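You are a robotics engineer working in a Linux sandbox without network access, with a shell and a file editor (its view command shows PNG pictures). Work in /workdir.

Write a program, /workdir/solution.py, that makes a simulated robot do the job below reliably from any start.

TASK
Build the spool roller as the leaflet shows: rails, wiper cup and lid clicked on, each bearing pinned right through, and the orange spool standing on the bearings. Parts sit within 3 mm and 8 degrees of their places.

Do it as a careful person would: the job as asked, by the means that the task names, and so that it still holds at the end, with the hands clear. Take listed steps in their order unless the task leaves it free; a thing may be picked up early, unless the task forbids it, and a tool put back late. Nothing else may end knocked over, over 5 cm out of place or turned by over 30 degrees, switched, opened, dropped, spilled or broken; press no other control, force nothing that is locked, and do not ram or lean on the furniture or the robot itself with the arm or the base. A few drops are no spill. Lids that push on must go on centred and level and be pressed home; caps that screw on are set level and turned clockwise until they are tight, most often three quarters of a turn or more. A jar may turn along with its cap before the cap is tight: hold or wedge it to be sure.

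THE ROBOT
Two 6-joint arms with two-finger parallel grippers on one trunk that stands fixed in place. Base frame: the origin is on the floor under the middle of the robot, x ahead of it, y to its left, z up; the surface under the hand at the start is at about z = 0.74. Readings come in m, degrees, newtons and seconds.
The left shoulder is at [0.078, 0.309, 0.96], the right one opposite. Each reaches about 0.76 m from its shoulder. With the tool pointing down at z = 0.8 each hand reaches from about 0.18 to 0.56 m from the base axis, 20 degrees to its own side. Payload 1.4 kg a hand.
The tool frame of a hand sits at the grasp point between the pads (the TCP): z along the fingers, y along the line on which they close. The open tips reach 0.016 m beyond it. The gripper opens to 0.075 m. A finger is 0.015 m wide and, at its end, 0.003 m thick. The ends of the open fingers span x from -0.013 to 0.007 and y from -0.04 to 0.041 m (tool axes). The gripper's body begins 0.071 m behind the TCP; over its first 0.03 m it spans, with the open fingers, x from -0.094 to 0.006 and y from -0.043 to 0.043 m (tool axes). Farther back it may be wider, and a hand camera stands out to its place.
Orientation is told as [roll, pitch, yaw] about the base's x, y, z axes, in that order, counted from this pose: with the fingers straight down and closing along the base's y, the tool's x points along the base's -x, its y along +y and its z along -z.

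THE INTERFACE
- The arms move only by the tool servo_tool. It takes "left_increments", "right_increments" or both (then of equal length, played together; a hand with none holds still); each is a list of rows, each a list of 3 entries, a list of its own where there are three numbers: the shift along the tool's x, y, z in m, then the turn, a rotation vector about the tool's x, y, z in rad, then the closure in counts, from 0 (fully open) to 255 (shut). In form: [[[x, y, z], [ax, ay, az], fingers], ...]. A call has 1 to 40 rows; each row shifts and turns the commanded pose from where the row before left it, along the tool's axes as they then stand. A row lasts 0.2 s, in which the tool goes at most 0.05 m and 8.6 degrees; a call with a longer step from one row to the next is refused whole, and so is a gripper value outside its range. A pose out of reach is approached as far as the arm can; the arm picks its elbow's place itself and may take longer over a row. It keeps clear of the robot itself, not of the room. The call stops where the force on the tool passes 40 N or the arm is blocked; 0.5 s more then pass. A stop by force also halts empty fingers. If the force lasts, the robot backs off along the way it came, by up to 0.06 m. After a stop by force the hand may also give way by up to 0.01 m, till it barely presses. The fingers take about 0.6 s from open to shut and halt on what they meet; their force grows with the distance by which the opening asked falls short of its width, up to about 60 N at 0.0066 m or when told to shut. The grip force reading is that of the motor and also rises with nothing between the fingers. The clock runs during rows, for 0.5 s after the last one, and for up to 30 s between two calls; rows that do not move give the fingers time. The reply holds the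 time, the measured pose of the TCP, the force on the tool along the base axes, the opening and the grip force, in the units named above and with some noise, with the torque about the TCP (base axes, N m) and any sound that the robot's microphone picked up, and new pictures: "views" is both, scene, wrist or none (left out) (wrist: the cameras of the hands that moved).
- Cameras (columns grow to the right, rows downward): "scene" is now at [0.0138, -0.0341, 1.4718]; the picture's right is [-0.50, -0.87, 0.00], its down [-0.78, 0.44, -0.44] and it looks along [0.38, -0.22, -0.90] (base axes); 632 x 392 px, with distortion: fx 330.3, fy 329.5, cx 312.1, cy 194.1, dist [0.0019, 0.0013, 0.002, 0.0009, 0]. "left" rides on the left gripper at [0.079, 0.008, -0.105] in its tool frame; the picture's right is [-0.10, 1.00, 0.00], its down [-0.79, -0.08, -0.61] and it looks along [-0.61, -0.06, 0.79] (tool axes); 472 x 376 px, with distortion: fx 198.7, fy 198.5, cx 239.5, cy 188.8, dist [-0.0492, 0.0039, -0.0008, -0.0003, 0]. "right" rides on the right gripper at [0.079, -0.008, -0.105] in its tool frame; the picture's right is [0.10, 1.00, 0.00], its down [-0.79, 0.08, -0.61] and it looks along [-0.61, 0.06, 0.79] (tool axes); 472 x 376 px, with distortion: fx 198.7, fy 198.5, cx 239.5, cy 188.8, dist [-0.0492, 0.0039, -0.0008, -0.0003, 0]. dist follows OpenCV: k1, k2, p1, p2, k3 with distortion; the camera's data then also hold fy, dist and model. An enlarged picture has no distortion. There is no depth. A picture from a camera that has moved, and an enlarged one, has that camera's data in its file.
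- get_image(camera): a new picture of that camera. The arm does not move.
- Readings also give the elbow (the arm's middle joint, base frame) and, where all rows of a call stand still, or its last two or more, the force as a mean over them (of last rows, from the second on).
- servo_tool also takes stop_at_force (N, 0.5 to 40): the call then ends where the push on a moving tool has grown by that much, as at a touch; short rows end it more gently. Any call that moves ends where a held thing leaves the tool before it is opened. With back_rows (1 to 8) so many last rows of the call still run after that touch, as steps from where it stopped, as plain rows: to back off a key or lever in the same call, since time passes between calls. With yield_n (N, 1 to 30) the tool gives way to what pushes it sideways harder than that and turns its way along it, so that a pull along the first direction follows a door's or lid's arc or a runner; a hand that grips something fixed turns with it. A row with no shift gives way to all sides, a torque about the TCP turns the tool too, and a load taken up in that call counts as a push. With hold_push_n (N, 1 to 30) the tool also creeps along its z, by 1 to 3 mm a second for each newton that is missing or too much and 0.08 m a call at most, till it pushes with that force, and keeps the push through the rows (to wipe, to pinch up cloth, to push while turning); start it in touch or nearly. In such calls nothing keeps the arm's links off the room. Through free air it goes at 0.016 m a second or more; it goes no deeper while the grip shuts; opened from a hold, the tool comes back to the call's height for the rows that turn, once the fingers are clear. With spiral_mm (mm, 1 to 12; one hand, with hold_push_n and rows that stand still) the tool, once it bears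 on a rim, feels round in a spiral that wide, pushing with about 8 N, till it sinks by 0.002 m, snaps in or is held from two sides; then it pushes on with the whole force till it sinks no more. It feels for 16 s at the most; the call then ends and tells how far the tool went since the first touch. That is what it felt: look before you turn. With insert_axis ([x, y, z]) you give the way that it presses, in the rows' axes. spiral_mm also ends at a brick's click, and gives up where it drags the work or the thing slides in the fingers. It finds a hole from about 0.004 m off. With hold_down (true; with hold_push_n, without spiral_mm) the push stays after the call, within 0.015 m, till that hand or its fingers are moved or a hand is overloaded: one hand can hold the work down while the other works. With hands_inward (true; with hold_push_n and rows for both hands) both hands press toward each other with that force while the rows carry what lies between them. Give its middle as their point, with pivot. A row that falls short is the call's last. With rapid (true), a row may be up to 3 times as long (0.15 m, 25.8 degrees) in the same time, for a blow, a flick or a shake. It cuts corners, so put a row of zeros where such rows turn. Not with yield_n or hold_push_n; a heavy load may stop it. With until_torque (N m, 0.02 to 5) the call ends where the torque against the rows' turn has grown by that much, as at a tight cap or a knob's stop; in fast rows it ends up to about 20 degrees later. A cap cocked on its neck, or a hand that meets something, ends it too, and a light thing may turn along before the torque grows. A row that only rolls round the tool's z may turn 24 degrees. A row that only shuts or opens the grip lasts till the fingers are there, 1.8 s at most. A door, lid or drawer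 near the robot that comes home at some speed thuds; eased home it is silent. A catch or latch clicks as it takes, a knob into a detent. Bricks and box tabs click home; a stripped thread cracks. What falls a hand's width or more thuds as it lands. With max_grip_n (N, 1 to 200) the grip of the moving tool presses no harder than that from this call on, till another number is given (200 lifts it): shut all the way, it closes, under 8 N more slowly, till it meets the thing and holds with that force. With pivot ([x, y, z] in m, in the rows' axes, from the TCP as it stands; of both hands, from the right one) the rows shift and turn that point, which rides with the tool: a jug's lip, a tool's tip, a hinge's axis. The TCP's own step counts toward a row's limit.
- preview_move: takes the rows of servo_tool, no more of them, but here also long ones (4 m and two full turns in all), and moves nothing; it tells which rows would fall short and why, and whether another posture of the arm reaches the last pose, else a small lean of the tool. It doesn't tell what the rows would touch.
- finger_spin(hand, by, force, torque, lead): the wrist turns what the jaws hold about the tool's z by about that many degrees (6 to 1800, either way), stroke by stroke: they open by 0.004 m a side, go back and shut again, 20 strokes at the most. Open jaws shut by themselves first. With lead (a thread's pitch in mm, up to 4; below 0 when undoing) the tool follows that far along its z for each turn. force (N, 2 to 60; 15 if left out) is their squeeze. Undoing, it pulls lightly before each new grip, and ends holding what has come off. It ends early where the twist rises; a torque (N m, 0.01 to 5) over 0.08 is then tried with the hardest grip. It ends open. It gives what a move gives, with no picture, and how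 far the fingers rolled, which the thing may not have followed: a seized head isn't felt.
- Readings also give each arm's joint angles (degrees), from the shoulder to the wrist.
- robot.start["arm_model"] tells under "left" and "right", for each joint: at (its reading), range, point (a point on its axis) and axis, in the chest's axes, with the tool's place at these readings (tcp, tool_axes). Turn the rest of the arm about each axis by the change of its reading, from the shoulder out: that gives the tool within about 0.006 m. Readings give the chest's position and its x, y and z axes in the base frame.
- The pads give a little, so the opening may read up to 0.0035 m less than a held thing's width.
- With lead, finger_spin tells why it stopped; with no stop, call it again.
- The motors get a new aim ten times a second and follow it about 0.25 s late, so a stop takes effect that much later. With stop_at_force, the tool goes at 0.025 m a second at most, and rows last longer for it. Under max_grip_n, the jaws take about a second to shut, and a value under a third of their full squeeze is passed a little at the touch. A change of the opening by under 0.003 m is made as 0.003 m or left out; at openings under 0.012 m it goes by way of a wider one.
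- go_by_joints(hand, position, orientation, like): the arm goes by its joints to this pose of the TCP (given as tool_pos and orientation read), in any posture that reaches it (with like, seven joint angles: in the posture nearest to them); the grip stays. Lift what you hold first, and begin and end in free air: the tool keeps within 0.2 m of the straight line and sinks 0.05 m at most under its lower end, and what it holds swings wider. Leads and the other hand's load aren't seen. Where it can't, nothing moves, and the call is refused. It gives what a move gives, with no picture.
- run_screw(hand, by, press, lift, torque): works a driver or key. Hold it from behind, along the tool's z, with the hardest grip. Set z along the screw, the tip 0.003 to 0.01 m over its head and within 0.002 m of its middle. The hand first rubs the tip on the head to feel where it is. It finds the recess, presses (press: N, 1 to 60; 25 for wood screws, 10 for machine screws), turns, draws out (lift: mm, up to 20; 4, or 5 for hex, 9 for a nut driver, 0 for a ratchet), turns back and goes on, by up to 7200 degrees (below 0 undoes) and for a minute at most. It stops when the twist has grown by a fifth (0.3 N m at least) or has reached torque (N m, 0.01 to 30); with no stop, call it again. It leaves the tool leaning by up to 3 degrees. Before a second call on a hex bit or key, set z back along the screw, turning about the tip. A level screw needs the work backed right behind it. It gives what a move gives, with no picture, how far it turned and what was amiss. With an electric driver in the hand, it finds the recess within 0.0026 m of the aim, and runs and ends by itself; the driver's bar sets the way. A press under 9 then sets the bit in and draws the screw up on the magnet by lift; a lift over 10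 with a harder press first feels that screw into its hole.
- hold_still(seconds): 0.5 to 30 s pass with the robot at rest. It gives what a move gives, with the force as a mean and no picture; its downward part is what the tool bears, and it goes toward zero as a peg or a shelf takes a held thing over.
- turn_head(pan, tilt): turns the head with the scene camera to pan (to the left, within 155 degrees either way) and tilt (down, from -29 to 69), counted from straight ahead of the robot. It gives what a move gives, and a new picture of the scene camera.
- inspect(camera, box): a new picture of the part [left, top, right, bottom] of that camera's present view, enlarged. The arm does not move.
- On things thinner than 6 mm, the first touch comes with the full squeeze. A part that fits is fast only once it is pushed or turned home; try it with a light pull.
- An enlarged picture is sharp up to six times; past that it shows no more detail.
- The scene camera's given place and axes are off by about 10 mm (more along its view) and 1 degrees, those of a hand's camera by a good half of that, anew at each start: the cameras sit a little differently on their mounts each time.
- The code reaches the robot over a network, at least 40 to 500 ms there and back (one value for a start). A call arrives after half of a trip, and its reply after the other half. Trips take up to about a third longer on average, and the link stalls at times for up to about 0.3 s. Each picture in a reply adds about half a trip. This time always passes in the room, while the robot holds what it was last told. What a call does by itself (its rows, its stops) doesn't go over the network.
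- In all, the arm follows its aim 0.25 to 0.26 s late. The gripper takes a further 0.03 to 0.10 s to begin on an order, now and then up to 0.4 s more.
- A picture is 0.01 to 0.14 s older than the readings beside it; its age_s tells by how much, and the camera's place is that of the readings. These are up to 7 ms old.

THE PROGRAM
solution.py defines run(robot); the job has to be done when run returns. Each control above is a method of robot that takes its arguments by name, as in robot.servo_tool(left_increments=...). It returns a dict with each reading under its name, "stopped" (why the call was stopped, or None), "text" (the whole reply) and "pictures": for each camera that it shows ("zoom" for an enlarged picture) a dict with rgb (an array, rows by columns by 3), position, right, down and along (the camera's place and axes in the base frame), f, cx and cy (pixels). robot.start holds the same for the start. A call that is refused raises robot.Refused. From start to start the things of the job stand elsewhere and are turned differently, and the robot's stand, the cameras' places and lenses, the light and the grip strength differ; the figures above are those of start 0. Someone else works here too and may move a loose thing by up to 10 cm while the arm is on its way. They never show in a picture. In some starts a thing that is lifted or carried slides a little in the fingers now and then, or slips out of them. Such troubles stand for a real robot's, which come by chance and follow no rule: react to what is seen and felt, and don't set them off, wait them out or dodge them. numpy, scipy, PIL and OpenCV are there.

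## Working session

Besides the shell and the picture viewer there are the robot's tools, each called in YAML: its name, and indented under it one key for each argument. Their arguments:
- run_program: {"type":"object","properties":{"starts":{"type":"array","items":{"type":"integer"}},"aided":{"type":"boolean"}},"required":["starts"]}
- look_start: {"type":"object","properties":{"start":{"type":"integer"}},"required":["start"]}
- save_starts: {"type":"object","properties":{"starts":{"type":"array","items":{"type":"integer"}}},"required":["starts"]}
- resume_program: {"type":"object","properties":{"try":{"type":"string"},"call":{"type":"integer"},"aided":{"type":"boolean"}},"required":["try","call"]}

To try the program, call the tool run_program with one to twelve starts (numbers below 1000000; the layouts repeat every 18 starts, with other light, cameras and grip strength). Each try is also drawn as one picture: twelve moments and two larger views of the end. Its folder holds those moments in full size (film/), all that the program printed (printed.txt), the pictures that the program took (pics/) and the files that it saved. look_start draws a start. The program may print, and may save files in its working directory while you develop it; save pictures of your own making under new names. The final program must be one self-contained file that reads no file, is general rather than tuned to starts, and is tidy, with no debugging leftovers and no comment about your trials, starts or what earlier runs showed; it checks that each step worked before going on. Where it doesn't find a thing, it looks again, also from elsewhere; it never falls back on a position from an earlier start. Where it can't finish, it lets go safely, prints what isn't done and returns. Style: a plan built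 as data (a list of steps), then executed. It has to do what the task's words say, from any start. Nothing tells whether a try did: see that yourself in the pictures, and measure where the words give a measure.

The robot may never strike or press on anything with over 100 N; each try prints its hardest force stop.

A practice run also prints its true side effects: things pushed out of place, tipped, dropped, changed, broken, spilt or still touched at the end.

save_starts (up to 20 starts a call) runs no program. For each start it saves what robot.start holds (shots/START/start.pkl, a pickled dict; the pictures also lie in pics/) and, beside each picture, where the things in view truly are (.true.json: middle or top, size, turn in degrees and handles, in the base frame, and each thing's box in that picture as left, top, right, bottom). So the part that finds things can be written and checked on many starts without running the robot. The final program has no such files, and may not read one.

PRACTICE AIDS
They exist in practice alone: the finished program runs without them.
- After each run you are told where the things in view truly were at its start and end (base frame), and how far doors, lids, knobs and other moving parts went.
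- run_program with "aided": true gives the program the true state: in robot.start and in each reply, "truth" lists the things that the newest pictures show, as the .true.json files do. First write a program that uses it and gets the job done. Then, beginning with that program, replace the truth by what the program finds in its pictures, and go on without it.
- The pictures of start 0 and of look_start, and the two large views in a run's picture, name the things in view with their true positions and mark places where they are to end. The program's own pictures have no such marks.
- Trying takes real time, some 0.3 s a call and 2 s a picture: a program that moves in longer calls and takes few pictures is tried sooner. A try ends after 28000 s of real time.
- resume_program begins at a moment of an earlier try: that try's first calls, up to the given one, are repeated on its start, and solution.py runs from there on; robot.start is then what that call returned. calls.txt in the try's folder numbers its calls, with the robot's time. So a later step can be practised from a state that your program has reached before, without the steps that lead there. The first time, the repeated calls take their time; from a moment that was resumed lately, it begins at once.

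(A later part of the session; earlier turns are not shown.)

```bash
cd /workdir; wc -l src/*.py dev/*.py; cat build.py; cat src/p1_geom.py
```

```text
    56 src/dbg.py
   282 src/p1_geom.py
   277 src/p2_vision.py
   270 src/p3_arm.py
   155 src/p4_parts.py
   163 src/p5_survey.py
   160 src/p6_reach.py
    20 dev/data.py
     6 dev/data1.py
    59 dev/dims.py
    94 dev/eng.py
    88 dev/ex.py
    20 dev/meas.py
    16 dev/mos.py
    16 dev/plot.py
    12 dev/r.py
    58 dev/r_pin.py
    22 dev/t_find.py
    41 dev/t_plan.py
    77 dev/vis.py
    98 dev/x1.py
  1990 total
#!/usr/bin/env python3
"""build.py final | dev [tail.py] | lib  -> solution.py (lib -> dev/lib.py)"""
import sys, glob, re
mode = sys.argv[1]; src = ''.join(open(f).read() for f in sorted(glob.glob('/workdir/src/p[0-9]*.py')))
if mode == 'final':
    out = '\n'.join(l for l in src.split('\n') if not l.rstrip().endswith('#D')).rstrip() + '\n'
else:
    out = src + '\n' + open('/workdir/src/dbg.py').read() + ''.join('\n' + open(f).read() for f in sys.argv[2:])
compile(out, 'solution', 'exec')
open('/workdir/lib.py' if mode == 'lib' else '/workdir/solution.py', 'w').write(out)
"""Builds the spool roller of the leaflet.

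The head camera finds the parts, the ruled mat calibrates the arms, and edge models of the parts
are fitted to the hand cameras' pictures before every grip and every fit. PLAN lists the steps.
Lengths are in metres, except where shapes and offsets are written down, which is in millimetres.
"""
from dataclasses import dataclass, replace
from functools import lru_cache
from itertools import product

import cv2
import numpy as np
from scipy import ndimage
from scipy.sparse.csgraph import dijkstra
from scipy.spatial import ConvexHull, KDTree
from scipy.spatial.transform import Rotation

MM = 0.001
TABLE = 0.74
EX, EY, EZ = np.eye(3)


class Trouble(Exception):
    """An attempt that did not work out."""


# ---------------------------------------------------------------- poses

def unit(v):
    v = np.asarray(v, float)
    return v / np.maximum(np.linalg.norm(v, axis=-1, keepdims=True), 1e-12)


def pose(R=np.eye(3), p=(0, 0, 0)):
    R, p = np.asarray(R, float), np.asarray(p, float)
    T = np.zeros(np.broadcast_shapes(R.shape[:-2], p.shape[:-1]) + (4, 4))
    T[..., :3, :3], T[..., :3, 3], T[..., 3, 3] = R, p, 1
    return T


def spin(vector):
    """Rotation matrices of rotation vectors."""
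    vector = np.asarray(vector, float)
    return Rotation.from_rotvec(vector.reshape(-1, 3)).as_matrix().reshape(vector.shape + (3,))


def turn(axis, degrees):
    return pose(spin(np.radians(degrees)[..., None] * np.asarray(axis)))


def shift(x=0, y=0, z=0):
    return pose(p=np.array([x, y, z]) * MM)


def moved(T, offset):
    return pose(p=offset) @ T


def twist(x):
    """The pose of six numbers: a shift and a rotation vector."""
    return pose(spin(x[..., 3:]), x[..., :3])


def untwist(T):
    turns = Rotation.from_matrix(T[..., :3, :3].reshape(-1, 3, 3)).as_rotvec()
    return np.concatenate([T[..., :3, 3], turns.reshape(T.shape[:-2] + (3,))], -1)


def inv(T):
    return np.linalg.inv(T)


def apply(T, points):
    return np.asarray(points) @ np.swapaxes(T[..., :3, :3], -1, -2) + T[..., None, :3, 3].reshape(
        T.shape[:-2] + (1,) * (np.ndim(points) > 1) + (3,))


def angle(a, b):
    return np.degrees(np.arccos(np.clip((unit(a) * unit(b)).sum(-1), -1, 1)))


def spread(millimetres, degrees):
    """Standard deviations of a pose, along and about three axes."""
    return np.r_[np.ones(3) * millimetres * MM, np.radians(np.ones(3) * degrees)]


# ---------------------------------------------------------------- shapes

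def circle(centre, axis, radius, count):
    u = unit(np.cross(axis, EX if abs(axis[0]) < 0.7 else EY))
    t = np.linspace(0, 2 * np.pi, count, endpoint=False)[:, None]
    return np.asarray(centre) + radius * (np.cos(t) * u + np.sin(t) * np.cross(axis, u))


class Shape:
    """Edges to look for in pictures, and convex solids that hide things and can be bumped into."""

    def __init__(self):
        self.points, self.tangents, self.skin = np.zeros((3, 0, 3))
        self.tubes, self.solids, self.hulls = [], [], []

    def path(self, corners, closed=False):
        corners = np.array(corners, float)
        for a, b in list(zip(corners, np.roll(corners, -1, 0)))[:None if closed else -1]:
            count = max(1, round(np.linalg.norm(b - a) / 0.7))
            t = (np.arange(count)[:, None] + 0.5) / count
            self.points = np.vstack([self.points, (a + t * (b - a)) * MM])
            self.tangents = np.vstack([self.tangents, np.tile(unit(b - a), (count, 1))])
        return self

    def ring(self, centre, axis, radius):
        points = circle(centre, axis, radius, round(9 * radius))
        self.points = np.vstack([self.points, points * MM])
        self.tangents = np.vstack([self.tangents, unit(np.cross(axis, points - centre))])
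        return self

    def solid(self, corners, spacing=6):
        corners = np.array(corners, float) * MM
        hull = ConvexHull(corners)
        self.solids.append(hull.equations[np.unique(hull.equations.round(6), axis=0, return_index=True)[1]])
        self.hulls.append(corners[hull.vertices])
        skin = [corners[hull.vertices]]
        for face in corners[hull.simplices]:
            n = int(np.ptp(face, axis=0).max() / (0.7 * spacing * MM)) + 1
            skin.append(np.array([(i, j, n - i - j) for i in range(n + 1) for j in range(n + 1 - i)]) @ face / n)
        skin = np.vstack(skin)
        sparse = np.unique(np.round(skin / (spacing * MM)), axis=0, return_index=True)[1]
        self.skin = np.vstack([self.skin, skin[np.union1d(sparse, np.arange(len(hull.vertices)))]])
        return self

    def box(self, xs, ys, zs, spacing=6):
        return self.solid(list(product(xs, ys, zs)), spacing)

    def prism(self, outline, offset):
        a = np.array(outline, float)
        self.path(a, True).path(a + offset, True)
        for corner in a:
            self.path([corner, corner + offset])
        return self.solid([*a, *(a + offset)])

    def lathe(self, profile, rings=(), origin=(0, 0, 0)):
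        """A convex body turned about z from (height, radius) pairs; rings tells which of them show."""
        centres = [np.add(origin, h * EZ) for h, _ in profile]
        radii = [r for _, r in profile]
        for k in range(len(profile) - 1):
            self.tubes.append((centres[k] * MM, centres[k + 1] * MM, radii[k] * MM, radii[k + 1] * MM))
        for k in rings:
            self.ring(centres[k], EZ, radii[k])
        return self.solid(np.vstack([circle(c, EZ, r, 24) for c, r in zip(centres, radii)]))

    def edges(self, eye):
        """Points and tangents of all edges, with the outlines of round bodies as seen from the eye."""
        points, tangents = [self.points], [self.tangents]
        for a, b, r0, r1 in self.tubes:
            out = (eye - a) * (1, 1, 0)
            facing = (r0 + (r1 - r0) * (eye - a)[2] / (b - a)[2]) / max(np.linalg.norm(out), 1e-9)
            count = max(1, round(abs(b - a)[2] / (0.7 * MM)))
            t = (np.arange(count)[:, None] + 0.5) / count
            for side in (-1, 1) if abs(facing) < 1 else ():
                n = facing * unit(out) + side * np.sqrt(1 - facing ** 2) * np.cross(EZ, unit(out))
                line = b - a + (r1 - r0) * n
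                points.append(a + r0 * n + t * line)
                tangents.append(np.tile(unit(line), (count, 1)))
        return np.vstack(points), np.vstack(tangents)

    def hides(self, points, eye, grow):
        hidden = np.zeros(len(points), bool)
        for planes in self.solids:
            height = points @ planes[:, :3].T + planes[:, 3] - grow
            rate = (eye - points) @ planes[:, :3].T
            t = -height / np.where(np.abs(rate) < 1e-12, 1e-12, rate)
            hidden |= (np.where(rate < 0, t, 0).max(1, initial=0) < np.where(rate >= 0, t, 1).min(1, initial=1))
        return hidden

    def distance(self, points):
        """The least distance of the points from the solids, if under 30 mm; below zero inside."""
        least = 30 * MM
        for planes, hull in zip(self.solids, self.hulls):
            near = points[((points > hull.min(0) - least) & (points < hull.max(0) + least)).all(1)] \
                if least > 0 else points[((points > hull.min(0)) & (points < hull.max(0))).all(1)]
            if len(near):
                least = min(least, (near @ planes[:, :3].T + planes[:, 3]).max(1).min())
        return least


def base_shape():
    s = Shape().prism([(91, 27, 0), (82, 36, 0), (-82, 36, 0), (-91, 27, 0),
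                       (-91, -27, 0), (-82, -36, 0), (82, -36, 0), (91, -27, 0)], (0, 0, 11.7))
    for x, y in product((8, 38), (-20.5, 20.5)):
        s.lathe([(0, 4), (7, 4), (9, 2.75)], (0, 2), (x, y, 11.7))
    square = np.array([(1, 1, 0), (-1, 1, 0), (-1, -1, 0), (1, -1, 0)])
    foot, top = 5 * square + (-71, 0, 11.7), 3.5 * square + (-71, 0, 20.7)
    return s.prism(foot, (0, 0, 7)).path(top, True).solid([*(foot + (0, 0, 7)), *top])


def rail_shape():
    s = Shape()

    def outline(y):
        return [(-62, y, 0), (-62, y, 22), (-51, y, 35.5), (51, y, 35.5), (62, y, 22), (62, y, 0)]

    for side in (-1, 1):
        outer, inner = side * 10.25, side * 5.15
        s.path(outline(outer), True).path(outline(inner)[1:5]).solid(outline(outer) + outline(inner))
        for end in (-1, 1):
            s.path([(end * 51, inner, 35.5), (end * 51, outer, 35.5)])
            s.ring((end * 42, outer, 27), EY, 5).ring((end * 42, inner, 27), EY, 5)
        s.path([(side * 62, -10.25, 0), (side * 62, 10.25, 0)])
        s.path([(side * 62, -10.25, 22), (side * 62, 10.25, 22)])
        s.path([(side * 57.6, -5.15, 22), (side * 57.6, 5.15, 22)])
        s.box((side * 57.6, side * 62), (-10.25, 10.25), (0, 22))
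    return s.box((-26.3, 26.3), (-10.25, 10.25), (0, 21)).box((-62, 62), (-10.25, 10.25), (0, 11.3))


def bearing_shape():
    s = Shape().lathe([(-4.5, 15), (4.5, 15)], (0, 1))
    for z, radius in product((-4.5, 4.5), (5.1, 7.5, 12.7)):
        s.ring((0, 0, z), EZ, radius)
    return s


def pin_shape():
    return Shape().lathe([(-12, 7), (-11, 8), (0, 8)], (0, 2)).lathe([(0, 4.8), (20.5, 4.8), (23, 3.2)], (1, 2))


def cup_shape():
    s = Shape().lathe([(0, 14.75), (21.5, 14.75)], (0, 1)).lathe([(21.5, 12.05), (27, 12.05), (28, 11.25)], (0, 1, 2))
    return s.ring((0, 0, 28), EZ, 10)


def plug_shape():
    return Shape().lathe([(-13, 8.4), (-12, 9.45), (12, 9.45), (13, 8.4)], (0, 3))


def lid_shape():
    return Shape().lathe([(0, 14.75), (20, 14.75)], (0, 1)).lathe([(20, 3), (24, 3)], (1,)).ring((0, 0, 0), EZ, 12.3)


def spool_shape():
    s = Shape().lathe([(-19, 52.5), (19, 52.5)], (0, 1))
    for side in (-1, 1):
        s.lathe([(side * 19, 70), (side * 22, 70)], (0, 1))
        s.ring((0, 0, side * 22), EZ, 62).ring((0, 0, side * 22), EZ, 28.5)
    return s


def leaflet_shape():
    return Shape().prism([(0, -210, 0), (0, 210, 0), (148.5, 210, 257), (148.5, -210, 257)], (3, 0, 0))


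def on_both_fingers(gap, *corners):
    return [[(x, side * (y + gap / 2), z) for x, y, z in corners] for side in (-1, 1)]


def finger_outline(gap):
    """The edges of the fingers that the hand's camera sees, in the tool's frame."""
    s = Shape()
    for line in (((6, -0.1, 15.2), (-7.3, -0.1, 15.2), (-44.9, 1.8, -28)), ((6, 3, 14.5), (6, 6.1, -3)),
                 ((6, 7.85, -12), (6, 15.4, -30)), ((6, 0.9, 15.5), (6, 2, 15.5))):
        for corners in on_both_fingers(gap, *line):
            s.path(corners)
    return s


@lru_cache(None)
def hand_shape(gap, whole=False):
    """The fingers at an opening in mm and the gripper's plate, in the tool's frame; the whole hand
    has its motors and its camera too."""
    s = Shape().box((-94, 8), (-44, 44), (-100, -68), 14)
    knee = ((6.5, 0, -10), (6.5, 7.5, -10), (-29.5, 0, -10), (-29.5, 4, -10))
    for corners in on_both_fingers(gap, (6.3, 0, 15.5), (6.3, 3, 15.5), (-7.3, 0, 15.5), (-7.3, 2.5, 15.5), *knee):
        s.solid(corners, 2.5)
    for corners in on_both_fingers(gap, *knee, (9, 0, -65), (9, 30, -65), (-78, 0, -65), (-78, 12, -65)):
        s.solid(corners, 7)
    for corners in on_both_fingers(gap, *product((-94, 8), (0, 29), (-78, -65))):
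        s.solid(corners, 12)
    if whole:
        s.box((-91, -10), (-30, 30), (-260, -100), 22).box((-140, -40), (-40, 40), (-240, -170), 30)
        s.box((-10, 80), (-14, 14), (-134, -120), 18).box((75, 110), (-22, 22), (-140, -103), 14)
    return s
```

```bash
cd /workdir; cat src/p2_vision.py src/p3_arm.py
```

```text
# ---------------------------------------------------------------- pictures

def camera_pose(picture):
    u, _, v = np.linalg.svd(np.array([picture["right"], picture["down"], picture["along"]]).T)
    return pose(u @ v, picture["position"])


def picture_box(picture, direction, zoom):
    """The box of a camera's view that is centred on a direction in the camera's frame."""
    size = np.array(picture["rgb"].shape[1::-1], float)
    slope = direction[:2] / max(direction[2], 1e-3)
    slope = slope * (1 + picture["dist"][0] * min(slope @ slope, 2))
    half = size / zoom / 2
    middle = np.clip((picture["cx"], picture["cy"]) + picture["f"] * slope, half, size - half)
    return [*(middle - half).tolist(), *(middle + half).tolist()]


def sample(image, pixels):
    flat = pixels.reshape(-1, 2).astype(np.float32)
    rows = np.pad(flat, ((0, 1000 - len(flat) % 1000), (0, 0))).reshape(-1, 1000, 2)
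    values = cv2.remap(image, rows[..., 0], rows[..., 1], cv2.INTER_LINEAR, borderMode=cv2.BORDER_REPLICATE)
    return values.reshape((-1,) + image.shape[2:])[:len(flat)].reshape(pixels.shape[:-1] + image.shape[2:])


def blur(image, sigma):
    return cv2.GaussianBlur(image.astype(np.float32), (0, 0), sigma)


class View:
    """A picture without distortion, and the pose T of its camera."""

    def __init__(self, picture):
        self.rgb, self.f, self.centre = picture["rgb"], picture["f"], np.array([picture["cx"], picture["cy"]])
        self.size = np.array(self.rgb.shape[1::-1])
        self.T = camera_pose(picture)
        self.soft = blur(self.rgb, 0.7)
        r, g, b = np.moveaxis(blur(self.rgb, 1.5) + 4, 2, 0)
        self.mat = (g > 1.12 * r) & (g > 0.98 * b) & (b > 0.9 * r)
        self.tensors = {}

    @property
    def eye(self):
        return self.T[:3, 3]

    def pixels(self, points):
        local = (points - self.eye) @ self.T[:3, :3]
        return self.centre + self.f * local[..., :2] / np.maximum(local[..., 2:], 1e-3)

    def rays(self, pixels):
        slopes = (np.asarray(pixels, float) - self.centre) / self.f
        return np.concatenate([slopes, np.ones(slopes.shape[:-1] + (1,))], -1) @ self.T[:3, :3].T

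    def ground(self, pixels, height=0.0):
        rays = self.rays(pixels)
        return self.eye + rays * (TABLE + height - self.eye[2]) / np.minimum(rays[..., 2:], -1e-3)

    def shows(self, points, border=4):
        pixels = self.pixels(points)
        return ((pixels > border) & (pixels < self.size - 1 - border)).all(-1)

    def tensor(self, sigma):
        """Products of the relative colour gradients, with the mat's own lines left out."""
        if sigma not in self.tensors:
            image = blur(self.rgb, sigma)
            gy, gx = np.gradient(image, axis=(0, 1)) / (image.mean(2, keepdims=True) + 30) * 2.5 * sigma
            products = np.dstack([(gx * gx).sum(2), (gx * gy).sum(2), (gy * gy).sum(2)])
            products[ndimage.binary_erosion(self.mat, iterations=int(sigma) + 2, border_value=1)] = 0
            self.tensors[sigma] = products.astype(np.float32)
        return self.tensors[sigma]


# ---------------------------------------------------------------- the ruled mat

CELL = 0.02
BOLD_EVERY = 5


def line_points(view, sigma):
    """Pixels on the middle of the mat's lines, with their normals and strengths."""
    grey = np.log(view.rgb.astype(np.float32).mean(2) + 8)
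    gx, gy, xx, yy, xy = (ndimage.gaussian_filter(grey, sigma, order=order)
                          for order in ((0, 1), (1, 0), (0, 2), (2, 0), (1, 1)))
    bend = (xx + yy) / 2 - np.hypot((xx - yy) / 2, xy)
    heading = 0.5 * np.arctan2(2 * xy, xx - yy) + np.pi / 2
    normal = np.dstack([np.cos(heading), np.sin(heading)])
    step = normal * (-(gx * normal[..., 0] + gy * normal[..., 1]) / np.minimum(bend, -1e-9))[..., None]
    on_mat = ndimage.binary_erosion(ndimage.binary_closing(view.mat, iterations=2), iterations=2)
    found = on_mat & (bend * sigma ** 2 < -0.012) & (np.abs(step) < 0.55).all(2)
    return np.argwhere(found)[:, ::-1] + step[found], normal[found], -bend[found]


def straight_pieces(view, pixels, normals, sigma):
    """Groups line points into straight pieces: the axis each point's line crosses (or -1), and the pieces."""
    local = np.c_[(pixels - view.centre) / view.f, np.ones(len(pixels))]
    planes = unit(np.cross(local, np.c_[-normals[:, 1], normals[:, 0], 0 * normals[:, 0]])) @ view.T[:3, :3].T
    usable = (np.abs(planes[:, :2]).min(1) < 0.25) & (unit(view.rays(pixels))[:, 2] < -0.3)
    crosses, pieces = np.full(len(pixels), -1), []
    for axis in (0, 1):
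        chosen = np.nonzero(usable & (np.abs(planes[:, :2]).argmax(1) == axis))[0]
        where = tuple(np.round(pixels[chosen]).astype(int).clip(0, view.size - 1).T[::-1])
        mask = np.zeros(view.rgb.shape[:2], np.uint8)
        mask[where] = 1
        labels = cv2.connectedComponents(cv2.dilate(mask, np.ones((2, 2))))[1][where]
        for label in np.nonzero(np.bincount(labels) >= 7)[0]:
            members = chosen[labels == label]
            middle = local[members].mean(0)
            _, sizes, directions = np.linalg.svd(local[members] - middle, full_matrices=False)
            if sizes[1] * view.f / np.sqrt(len(members)) < 0.5 * sigma:
                pieces.append((*unit(np.cross(middle, directions[0])), 1 - axis, 0.5 / (sizes[0] * view.f) + 0.003))
                crosses[members] = axis
    return crosses, np.array(pieces).reshape(-1, 5)


def locate_on_mat(view, origin, doubt):
    """The camera's pose from the mat's lines, or None. Bold lines cross at the origin; doubt is
    how far off view.T may be."""
    height = view.eye[2] - TABLE
    sigma = float(np.clip(0.35 * MM * view.f / (1.4 * height), 1, 2))
    pixels, normals, strengths = line_points(view, sigma)
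    crosses, pieces = straight_pieces(view, pixels, normals, sigma)
    if min(np.sum(pieces[:, 3] == axis) for axis in (0, 1)) < 8:
        return None
    R, runs, noise = view.T[:3, :3], np.eye(3)[pieces[:, 3].astype(int)], pieces[:, 4]
    for scale in (0.2, 0.1, 0.05, 0.03, 0.02, 0.01, 0.005, 0.005):
        planes = pieces[:, :3] @ R.T
        errors, J = (planes * runs).sum(1), np.cross(planes, runs)
        weights = 1 / noise ** 2 / (1 + (errors / (scale + noise)) ** 2) ** 2
        R = spin(-np.linalg.solve(J.T * weights @ J + 400 * np.eye(3), J.T * weights @ errors)) @ R
    used = crosses >= 0
    local, strengths = view.rays(pixels[used]) @ view.T[:3, :3], strengths[used]
    crosses = crosses[used]
    across, rays = np.eye(3)[crosses], local @ R.T
    heights = height + np.linspace(-1, 1, 161) * min(0.2 * height, 3 * doubt)
    waves = np.exp(2j * np.pi * heights[:, None] * (rays * across).sum(1) / -rays[:, 2] / CELL) * unit(rays)[:, 2] ** 4
    waves = waves @ across[:, :2]
    best = np.abs(waves).sum(1).argmax()
    eye = np.r_[origin - np.angle(waves[best]) * CELL / 2 / np.pi, TABLE + heights[best]]
    eye[:2] += CELL * np.round((view.eye[:2] - eye[:2]) / CELL)
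    for scale in sigma * np.array([3, 2, 1.5, 1, 0.7, 0.5, 0.4, 0.4, 0.4]):
        rays = local @ R.T
        depth = (TABLE - eye[2]) / rays[:, 2]
        line = ((eye + rays * depth[:, None] - np.r_[origin, 0]) * across).sum(1) / CELL
        slope = across - np.outer((rays * across).sum(1) / rays[:, 2], EZ)
        gain = view.f / depth / np.linalg.norm((slope @ R)[:, :2], axis=1)
        errors = (line - np.round(line)) * CELL * gain
        J = np.c_[slope, np.cross(rays * depth[:, None], slope)] * gain[:, None]
        weights = (gain * CELL > 5 * sigma) / (1 + (errors / scale) ** 2) ** 2
        normal = J.T * weights @ J + np.eye(6)
        step = -np.linalg.solve(normal, J.T * weights @ errors)
        eye, R = eye + step[:3], spin(step[3:]) @ R
    good = np.abs(errors) < 0.6 * sigma
    log("   mat", len(pieces), "inl %.2f" % good.mean(), "sd", np.sqrt(np.diag(inv(normal))[:3]) / MM, "d", (eye - view.eye) / MM)  #D
    if good.mean() < 0.7 or np.sqrt(np.diag(inv(normal))[:3]).max() > 1.2 * MM + 0.002 * height:
        return None
    steps = np.arange(-2, 3)
    for axis in (0, 1):
        lines = [strengths[good & (crosses == axis) & ((np.round(line) + k) % BOLD_EVERY == 0)] for k in steps]
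        bold = np.array([np.median(s) if len(s) > 15 else np.nan for s in lines])
        evidence = np.nan_to_num(np.clip(15 * (bold / np.median(strengths[crosses == axis]) - 1.3), -5, 8))
        eye[axis] += CELL * steps[np.argmax(evidence - 0.5 * ((eye[axis] + CELL * steps - view.eye[axis]) / doubt) ** 2)]
        log("   bold", evidence.round(1))  #D
    return pose(R, eye)


# ---------------------------------------------------------------- fitting shapes to edges

def visible_edges(view, bodies, others, spacing=3):
    """Points and tangents on the edges of bodies (shape and pose each) that the view shows."""
    found = []
    for k, (shape, T) in enumerate(bodies):
        eye = apply(inv(T), view.eye)
        stride = max(1, round(spacing * np.linalg.norm(eye) / view.f / (0.7 * MM)))
        points, tangents = (a[::stride] for a in shape.edges(eye))
        seen = view.shows(apply(T, points))
        seen[seen] = ~shape.hides(points[seen], eye, -0.15 * MM)
        points = apply(T, points)
        for other, place in [*bodies[:k], *bodies[k + 1:]]:
            seen[seen] = ~other.hides(apply(inv(place), points[seen]), apply(inv(place), view.eye), -0.15 * MM)
        for other, place in others:
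            seen[seen] = ~other.hides(apply(inv(place), points[seen]), apply(inv(place), view.eye), 0.4 * MM)
        found.append(np.c_[points, tangents @ T[:3, :3].T][seen])
    return np.hsplit(np.vstack(found), 2)


def edge_pixels(view, points, tangents):
    pixels = view.pixels(points)
    along = unit(view.pixels(points + 1e-4 * tangents) - pixels)
    return pixels, along[..., ::-1] * (-1, 1)


def nearest_edges(view, pixels, normals, radius):
    """For each pixel, the way along its normal to the likeliest edge, and how clear that edge is."""
    offsets = np.arange(-radius - 1.5, radius + 1.6, 0.5)
    along = normals[:, ::-1] * (1, -1)
    profile = sum(sample(view.soft, (pixels + k * along)[:, None] + offsets[:, None] * normals[:, None])
                  for k in (-1.5, 0, 1.5)) / 3
    rise = np.linalg.norm(profile[:, 4:] - profile[:, :-4], axis=2)
    peak = (rise[:, 1:-1] >= rise[:, :-2]) & (rise[:, 1:-1] > rise[:, 2:])
    contrast = peak * rise[:, 1:-1] / (profile[:, 3:-3].mean(2) + 30)
    offsets = offsets[3:-3]
    best = (np.minimum(contrast, 0.35) * np.exp(-0.5 * (offsets / (0.6 * radius)) ** 2)).argmax(1)
    rows = np.arange(len(pixels))
    a, b, c = (rise[rows, best + k] for k in range(3))
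    return (offsets[best] + 0.25 * (a - c) / np.minimum(a - 2 * b + c, -1e-6),
            np.clip((contrast[rows, best] - 0.04) / 0.12, 0, 1))


def edge_support(view, points, tangents, sigma):
    """How well the picture's edges run along the given ones, from 0 to 1 (for many poses at once)."""
    pixels, normals = edge_pixels(view, points, tangents)
    xx, xy, yy = np.moveaxis(sample(view.tensor(sigma), pixels), -1, 0)
    nx, ny = np.moveaxis(normals, -1, 0)
    across = np.maximum(xx * nx * nx + 2 * xy * nx * ny + yy * ny * ny, 0)
    strength = np.maximum(np.sqrt(across) - 1.5 * np.sqrt(np.maximum(xx + yy - across, 0)), 0)
    return (strength / (strength + 0.08) * view.shows(points, 0)).mean(-1)


@dataclass
class Fit:
    change: np.ndarray      # carries the poses that were assumed to the poses that are seen
    match: float            # the share of the edge points that lie on an edge
    count: int              # the number of edge points in view
    surprise: float         # the squared size of the change, in standard deviations


def refine(view, bodies, others, frame, doubt, x, radii):
    """Pulls the bodies onto the picture's edges, starting from the twist x in the frame."""
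    back, match, points = inv(frame), 0.0, []
    for radius in radii:
        change = frame @ twist(x) @ back
        points, tangents = visible_edges(view, [(s, change @ T) for s, T in bodies], others)
        if len(points) < 10:
            break
        pixels, normals = edge_pixels(view, points, tangents)
        offsets, clarity = nearest_edges(view, pixels, normals, radius)
        goal, local = (pixels * normals).sum(1) + offsets, apply(back @ inv(change), points)
        for scale in radius / np.array([2, 3, 4]):
            errors = (view.pixels(apply(frame @ twist(x + 1e-5 * np.eye(7, 6, -1)), local)) * normals).sum(2) - goal
            errors, J = errors[0], (errors[1:] - errors[0]).T / 1e-5
            weights = 0.4 * clarity / (1 + (errors / scale) ** 2) ** 2 / max(scale, 1) ** 2
            x = x - np.linalg.solve(J.T * weights @ J + np.diag(doubt ** -2), J.T * weights @ errors + x / doubt ** 2)
        match = float(np.mean((clarity > 0.15) * np.exp(-0.5 * (errors / 0.8) ** 2)))
    return Fit(frame @ twist(x) @ back, match, len(points), float(np.sum((x / doubt) ** 2)))


def fit(view, bodies, others, frame, doubt, seeds=4):
    """Fits bodies that move as one, and may be off by the standard deviations in doubt along and about
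    the frame's axes. Many poses are scored first, and the best are refined."""
    points, tangents = visible_edges(view, bodies, others)
    if len(points) < 10:
        return Fit(np.eye(4), 0.0, len(points), 0.0)
    some = slice(None, None, 1 + len(points) // 120)
    points, tangents = apply(inv(frame), points[some]), tangents[some] @ frame[:3, :3]
    random = np.random.default_rng(0)
    guesses, width = np.zeros((1, 6)), 1.3
    unmoved = view.pixels(apply(frame, points))
    for _ in range(3):
        x = np.vstack([guesses, guesses[random.integers(len(guesses), size=900)]
                       + width * doubt * random.normal(size=(900, 6))])
        places = frame @ twist(x)
        placed = apply(places, points)
        pixels = view.pixels(placed)
        sigma = int(np.clip(np.median(np.abs(pixels - unmoved)) * width / 6, 1, 4))
        score = edge_support(view, placed, tangents @ np.swapaxes(places[:, :3, :3], 1, 2), sigma)
        score -= 0.003 * ((x / doubt) ** 2).sum(1)
        kept = []
        for k in np.argsort(-score)[:200]:
            if len(kept) < 2 * seeds and all(np.abs(pixels[k] - pixels[j]).mean() > 1.2 * sigma for j in kept):
                kept.append(k)
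        guesses, width = x[kept], width / 2.8
    fits = [refine(view, bodies, others, frame, doubt, x, (4, 3)) for x in [np.zeros(6), *guesses[:seeds]]]
    best = max(fits, key=lambda f: f.match - 0.003 * f.surprise)
    best = refine(view, bodies, others, frame, doubt, untwist(inv(frame) @ best.change @ frame), (3, 2, 2))
    show_fit(view, bodies, others, frame, best)  #D
    return best


# ---------------------------------------------------------------- arms

STIFFNESS = np.array([80, 80, 80, 10, 10, 10.0])                  # N m per radian of each joint
FRICTION = np.radians([0.28, 0.25, 0.13, 0.15, 0.25, 0.25])        # how far each joint trails its aim
PLAY = np.radians(0.13)                                            # slack in the first joint's gear
SAG = np.array([0, -0.02, 0.03, -0.05, 0, 0])                      # flex per metre of lever
ERROR_SIZES = np.r_[[0.04] * 6, [0.015] * 3, [0.012] * 2, spread(1.2, 0.5)]
FINGERS_DOWN = turn(EY, 180)
REAL_JOINTS = [0, 1, 3, 4, 5, 6]
WIDE_OPEN = 75


def dragged(drag, step):
    """Where joints stand within their friction, from -1 to 1, after a step."""
    return drag + (np.sign(step) - drag) * (1 - np.exp(-(step / np.radians(0.4)) ** 2))


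class Chain:
    """An arm's nominal kinematics, with the joints counted alike for both arms."""

    def __init__(self, model, chest):
        axes, points = (np.array(model[key])[REAL_JOINTS] for key in ("axis", "point"))
        mirror = np.sign(axes[0, 2])
        self.signs, self.zero = np.array([mirror, 1, 1, 1, mirror, mirror]), np.array([0, 0, 0, 0, 90, 0])
        self.low, self.high = np.sort(np.radians(self.signs * (np.array(model["range"])[REAL_JOINTS].T - self.zero)), 0)
        self.origin = np.array(chest) + np.r_[points[0, :2], points[1, 2]]
        wrist = points[4] + axes[4] * ((points[3] - points[4]) @ axes[4])
        links = np.diff([np.r_[points[0, :2], points[1, 2]], *points[1:4], wrist], axis=0)
        self.lengths = np.linalg.norm(links, axis=1)
        self.bend = np.radians(model["at"][1] + model["at"][3] - angle(links[2], EZ))
        self.tip = np.array(model["tool_axes"]) @ (model["tcp"] - wrist)

    def reading(self, q):
        return np.insert(np.degrees(q) * self.signs + self.zero, 2, 0).tolist()

    def frames(self, q):
        """The tool's pose, and a point on and the direction of each joint's axis."""
        q = np.moveaxis(np.asarray(q), -1, 0)[..., None]
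        out, side = np.cos(q[0]) * EX + np.sin(q[0]) * EY, np.cos(q[0]) * EY - np.sin(q[0]) * EX
        points = [self.origin + 0 * out]
        for length, pitch in zip(self.lengths, (np.pi / 2, q[1], q[1] + q[2] - self.bend, q[1] + q[2] + q[3])):
            points.append(points[-1] + length * (np.sin(pitch) * out + np.cos(pitch) * EZ))
        R = spin(q[0] * EZ) @ spin(pitch * EY) @ spin(q[4] * EX)
        axes = [EZ + 0 * out, side, side, side, R[..., 0], R[..., 2]]
        R = R @ spin(q[5] * EZ)
        return pose(R, points[-1] + R @ self.tip), np.stack(points + points[-1:], -2), np.stack(axes, -2)

    def forward(self, q):
        return self.frames(q)[0]

    def levers(self, q, point=None):
        """How the tool's centre, or another point of it, moves with each joint."""
        T, points, axes = self.frames(q)
        return np.cross(axes, (T[..., :3, 3] if point is None else point)[..., None, :] - points)

    def inverse(self, T):
        """The joints for poses of the tool; not a number where the arm is too short."""
        wrist = T[..., :3, 3] - T[..., :3, :3] @ self.tip - self.origin
        heading = np.arctan2(wrist[..., 1], wrist[..., 0])
        R = spin(-heading[..., None] * EZ) @ T[..., :3, :3]
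        pitch = np.arctan2(R[..., 0, 2], R[..., 2, 2]) % (2 * np.pi)
        offset, upper, fore, hand = self.lengths
        out = np.hypot(wrist[..., 0], wrist[..., 1]) - offset - hand * np.sin(pitch)
        up = wrist[..., 2] - hand * np.cos(pitch)
        cosine = (out ** 2 + up ** 2 - upper ** 2 - fore ** 2) / (2 * upper * fore)
        elbow = np.arccos(np.where(np.abs(cosine) < 0.985, cosine, np.nan))
        shoulder = np.arctan2(out, up) - np.arctan2(fore * np.sin(elbow), upper + fore * np.cos(elbow))
        return np.stack([heading, shoulder, elbow + self.bend, pitch - shoulder - elbow - self.bend,
                         -np.arcsin(R[..., 1, 2].clip(-1, 1)), np.arctan2(R[..., 1, 0], R[..., 1, 1])], -1)

    def room(self, q):
        """Degrees left to the nearest joint limit."""
        return np.nan_to_num(np.degrees(np.minimum(q - self.low, self.high - q).min(-1)), nan=-90)


class Arm:
    """One arm with its camera. Poses are the true ones, in the frame that the mat gives."""

    def __init__(self, robot, side):
        self.robot, self.side, self.picture = robot, side, robot.start["pictures"][side]
        self.chain = Chain(robot.start["arm_model"][side], robot.start["chest position"])
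        self.q = self.aim = self.motors = self.chain.inverse(self.read_pose(robot.start))
        self.given_mount = inv(self.read_pose(robot.start)) @ camera_pose(self.picture)
        self.mount = self.given_mount
        self.errors, self.local, self.sightings = np.zeros(len(ERROR_SIZES)), np.eye(4), []
        self.drag = np.zeros(6)
        self.bias = np.zeros(6)         # how far each joint rests from its aim, friction aside
        self.closure, self.gap, self.squeeze, self.in_step = 0, WIDE_OPEN, 200, False

    # ---- where the arm is

    def read_pose(self, reply):
        R = Rotation.from_euler("xyz", reply[self.side + "_orientation"], degrees=True).as_matrix()
        return pose(R, reply[self.side + "_tool_pos"]) @ FINGERS_DOWN

    def note(self, motors):
        q = np.r_[np.clip(self.q[0], motors[0] - PLAY, motors[0] + PLAY), motors[1:]]
        self.drag, self.q, self.motors = dragged(self.drag, q - self.q), q, motors

    def read(self, reply):
        self.note(self.chain.inverse(self.read_pose(reply)))
        self.gap = reply[self.side + "_finger_gap"] / MM
        log_reply(self, reply)  #D

    def flex(self, q, errors):
        return errors[:6] + (SAG + np.r_[0, errors[6:9], 0, 0]) * self.chain.levers(q)[..., 2]

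    def model(self, q, errors):
        return moved(self.chain.forward(q + self.flex(q, errors)), np.r_[errors[9:11], 0]) @ twist(errors[11:])

    def pose_at(self, q):
        return self.model(q, self.errors) @ self.local

    @property
    def pose(self):
        return self.pose_at(self.q)

    def joints_for(self, T):
        true = self.chain.inverse(moved(T @ inv(twist(self.errors[11:]) @ self.local), -np.r_[self.errors[9:11], 0]))
        safe = np.nan_to_num(true)
        return true - self.flex(safe - self.flex(safe, self.errors), self.errors)

    def lean_into(self, q, force, point=None):
        """How far the joints' aims must lie beyond them for the tool to press with a force."""
        return self.chain.levers(np.nan_to_num(q), point) @ force / STIFFNESS

    def learn(self, seen):
        """Takes in a sighting of the tool's true pose and fits the arm's errors to all sightings."""
        self.sightings.append((self.q, seen))
        joints, poses = map(np.array, zip(*self.sightings[-40:]))
        for _ in range(3):
            trials = self.errors + 1e-5 * np.eye(len(self.errors) + 1, len(self.errors), -1)
            misses = np.array([untwist(inv(self.model(joints, e)) @ poses) for e in trials]) / spread(0.8, 0.2)
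            miss, J = misses[0].ravel(), (misses[1:] - misses[0]).reshape(len(self.errors), -1).T / 1e-5
            weights = 1 / np.sqrt(1 + (miss / 3) ** 2)
            self.errors = self.errors - np.linalg.solve(J.T * weights @ J + np.diag(ERROR_SIZES ** -2),
                                                        J.T * weights @ miss + self.errors / ERROR_SIZES ** 2)
        self.local = inv(self.model(self.q, self.errors)) @ seen

    # ---- looking

    def look(self, point, zoom):
        direction = apply(inv(self.pose @ self.mount), point)
        reply = self.robot.inspect(camera=self.side, box=picture_box(self.picture, direction, zoom))
        view = View(reply["pictures"]["zoom"])
        self.note(self.chain.inverse(view.T @ inv(self.given_mount)))
        view.T = self.pose @ self.mount
        keep_view(view, self, reply)  #D
        return view

    def take_bearings(self, view, origin):
        """Corrects the view and the arm's pose by the mat's lines; tells whether they could be read."""
        T = locate_on_mat(view, origin, (15 if len(self.sightings) < 2 else 5) * MM)
        if T is not None:
            view.T = T
            self.learn(T @ inv(self.mount))
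            log("   learn", self.side, "local", untwist(self.local) / spread(1, 1))  #D
        return T is not None

    def hand(self):
        return hand_shape(round(self.gap)), self.pose

    def find_fingers(self):
        """Measures where the camera sits, from the outline of the open fingers."""
        view = self.look(apply(self.pose, -8 * MM * EZ), 2.2)
        frame = pose(view.T[:3, :3], self.pose[:3, 3])
        found = fit(view, [(finger_outline(self.gap), self.pose)], [], frame, spread((4, 4, 7), 0.3), seeds=8)
        if found.match > 0.6:
            self.mount = inv(found.change @ self.pose) @ view.T
        return found.match > 0.6

    # ---- moving

    def play(self, aims, pace=1.0, **options):
        """Leads the joints' aims through a list of postures; tells whether all of it was played."""
        rows, last = [], self.chain.forward(self.aim)
        for aim in aims:
            aim = np.clip(aim, self.chain.low + 0.01, self.chain.high - 0.01)
            way = np.linspace(self.aim, aim, 9)
            steps = untwist(inv(self.chain.forward(way[:-1])) @ self.chain.forward(way[1:])) / spread(30, 6.5)
            count = int(8 * np.linalg.norm(steps.reshape(-1, 3), axis=1).max() / pace) + 1
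            for T in self.chain.forward(np.linspace(self.aim, aim, count + 1)[1:]):
                step = untwist(inv(last) @ T).tolist()
                rows.append([step[:3], step[3:], self.closure])
                last = T
            self.aim = aim
        for first in range(0, len(rows), 40):
            reply = self.robot.servo_tool(**{self.side + "_increments": rows[first:first + 40]}, **options)
            self.read(reply)
            if reply["stopped"] or " short" in reply["text"]:
                self.aim, self.bias, self.in_step = self.q, np.zeros(6), False
                return False
        return True

    def get_in_step(self):
        """After a stop the robot's own aim is only roughly known: in free air, gives it a new one."""
        if not self.in_step:
            aim = np.clip(self.q, self.chain.low + 0.03, self.chain.high - 0.03)
            T = self.chain.forward(aim) @ inv(FINGERS_DOWN)
            self.read(self.robot.go_by_joints(
                hand=self.side, position=T[:3, 3].tolist(), like=self.chain.reading(aim),
                orientation=Rotation.from_matrix(T[:3, :3]).as_euler("xyz", degrees=True).tolist()))
            self.aim, self.bias, self.in_step = aim, np.zeros(6), True

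    def aims_along(self, way):
        """Aims that carry the joints through the postures in spite of their friction."""
        aims, q, drag = [], self.q, self.drag
        for goal in way:
            drag = dragged(drag, goal - q)
            self.bias = self.bias * np.exp(-np.abs(goal - q).max() / np.radians(15))
            aims.append(goal + self.bias + FRICTION * drag)
            q = goal
        return aims

    def play_freely(self, aims, pace=1.0):
        """Plays aims in free air, and learns by how much the joints stay behind."""
        done = self.play(aims, pace)
        if done:
            self.bias = np.clip(self.aim - self.q - FRICTION * self.drag, -0.03, 0.03)
        return done

    def follow(self, way, pace=1.0):
        return self.play_freely(self.aims_along(way), pace)

    def line_to(self, T, step=12 * MM):
        start = self.pose
        x = untwist(inv(start) @ T)
        count = int(max(np.linalg.norm(x[:3]) / step, np.linalg.norm(x[3:]) / 0.08)) + 1
        way = self.joints_for(start @ twist(np.linspace(0, 1, count + 1)[1:, None] * x))
        if self.chain.room(way).min() < -1.5:
            raise Trouble("a straight move leaves the arm's reach")
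        return way

    def move(self, T):
        return self.follow(self.line_to(T))

    def nudge(self, offset):
        aim = self.chain.inverse(moved(self.chain.forward(self.aim), 0.7 * offset))
        if np.isnan(aim).any():
            return False
        heading = np.sign(aim[0] - self.aim[0]) * min(1, abs(aim[0] - self.aim[0]) / np.radians(0.06))
        aim[0] += 0.7 * (PLAY * heading - abs(heading) * (self.motors[0] - self.q[0]))
        return self.play_freely([aim])

    def settle(self, T, point, tolerance, tries=4):
        """Moves to a pose and corrects until a point there is within the tolerance (mm along x, y, z)."""
        change = untwist(inv(self.pose) @ T)
        done = self.move(T) if np.abs(change / spread(2.5, 0.8)).max() > 1 else True
        for _ in range(tries):
            miss = apply(self.pose @ inv(T), point) - point
            log("   settle", miss / MM)  #D
            if not done or np.linalg.norm(miss / MM / tolerance) < 1:
                break
            done = self.nudge(-miss)
        return done

    def press(self, T, force, point, steps=1):
        """Aims at a pose, and beyond it so that a point there presses with a force."""
        q = self.joints_for(T)
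        goal = self.aims_along([q])[0] + self.lean_into(q, force, point)
        return self.play(np.linspace(self.aim, goal, steps + 1)[1:])

    def set_fingers(self, gap, squeeze=200):
        """Opens the fingers to a gap in mm, or shuts them (gap 0) with at most the squeeze in newtons."""
        self.closure = round(255 * (1 - min(gap, WIDE_OPEN) / WIDE_OPEN))
        options = {"max_grip_n": squeeze} if squeeze != self.squeeze else {}
        self.squeeze = squeeze
        self.play([self.aim] * 2, **options)
```

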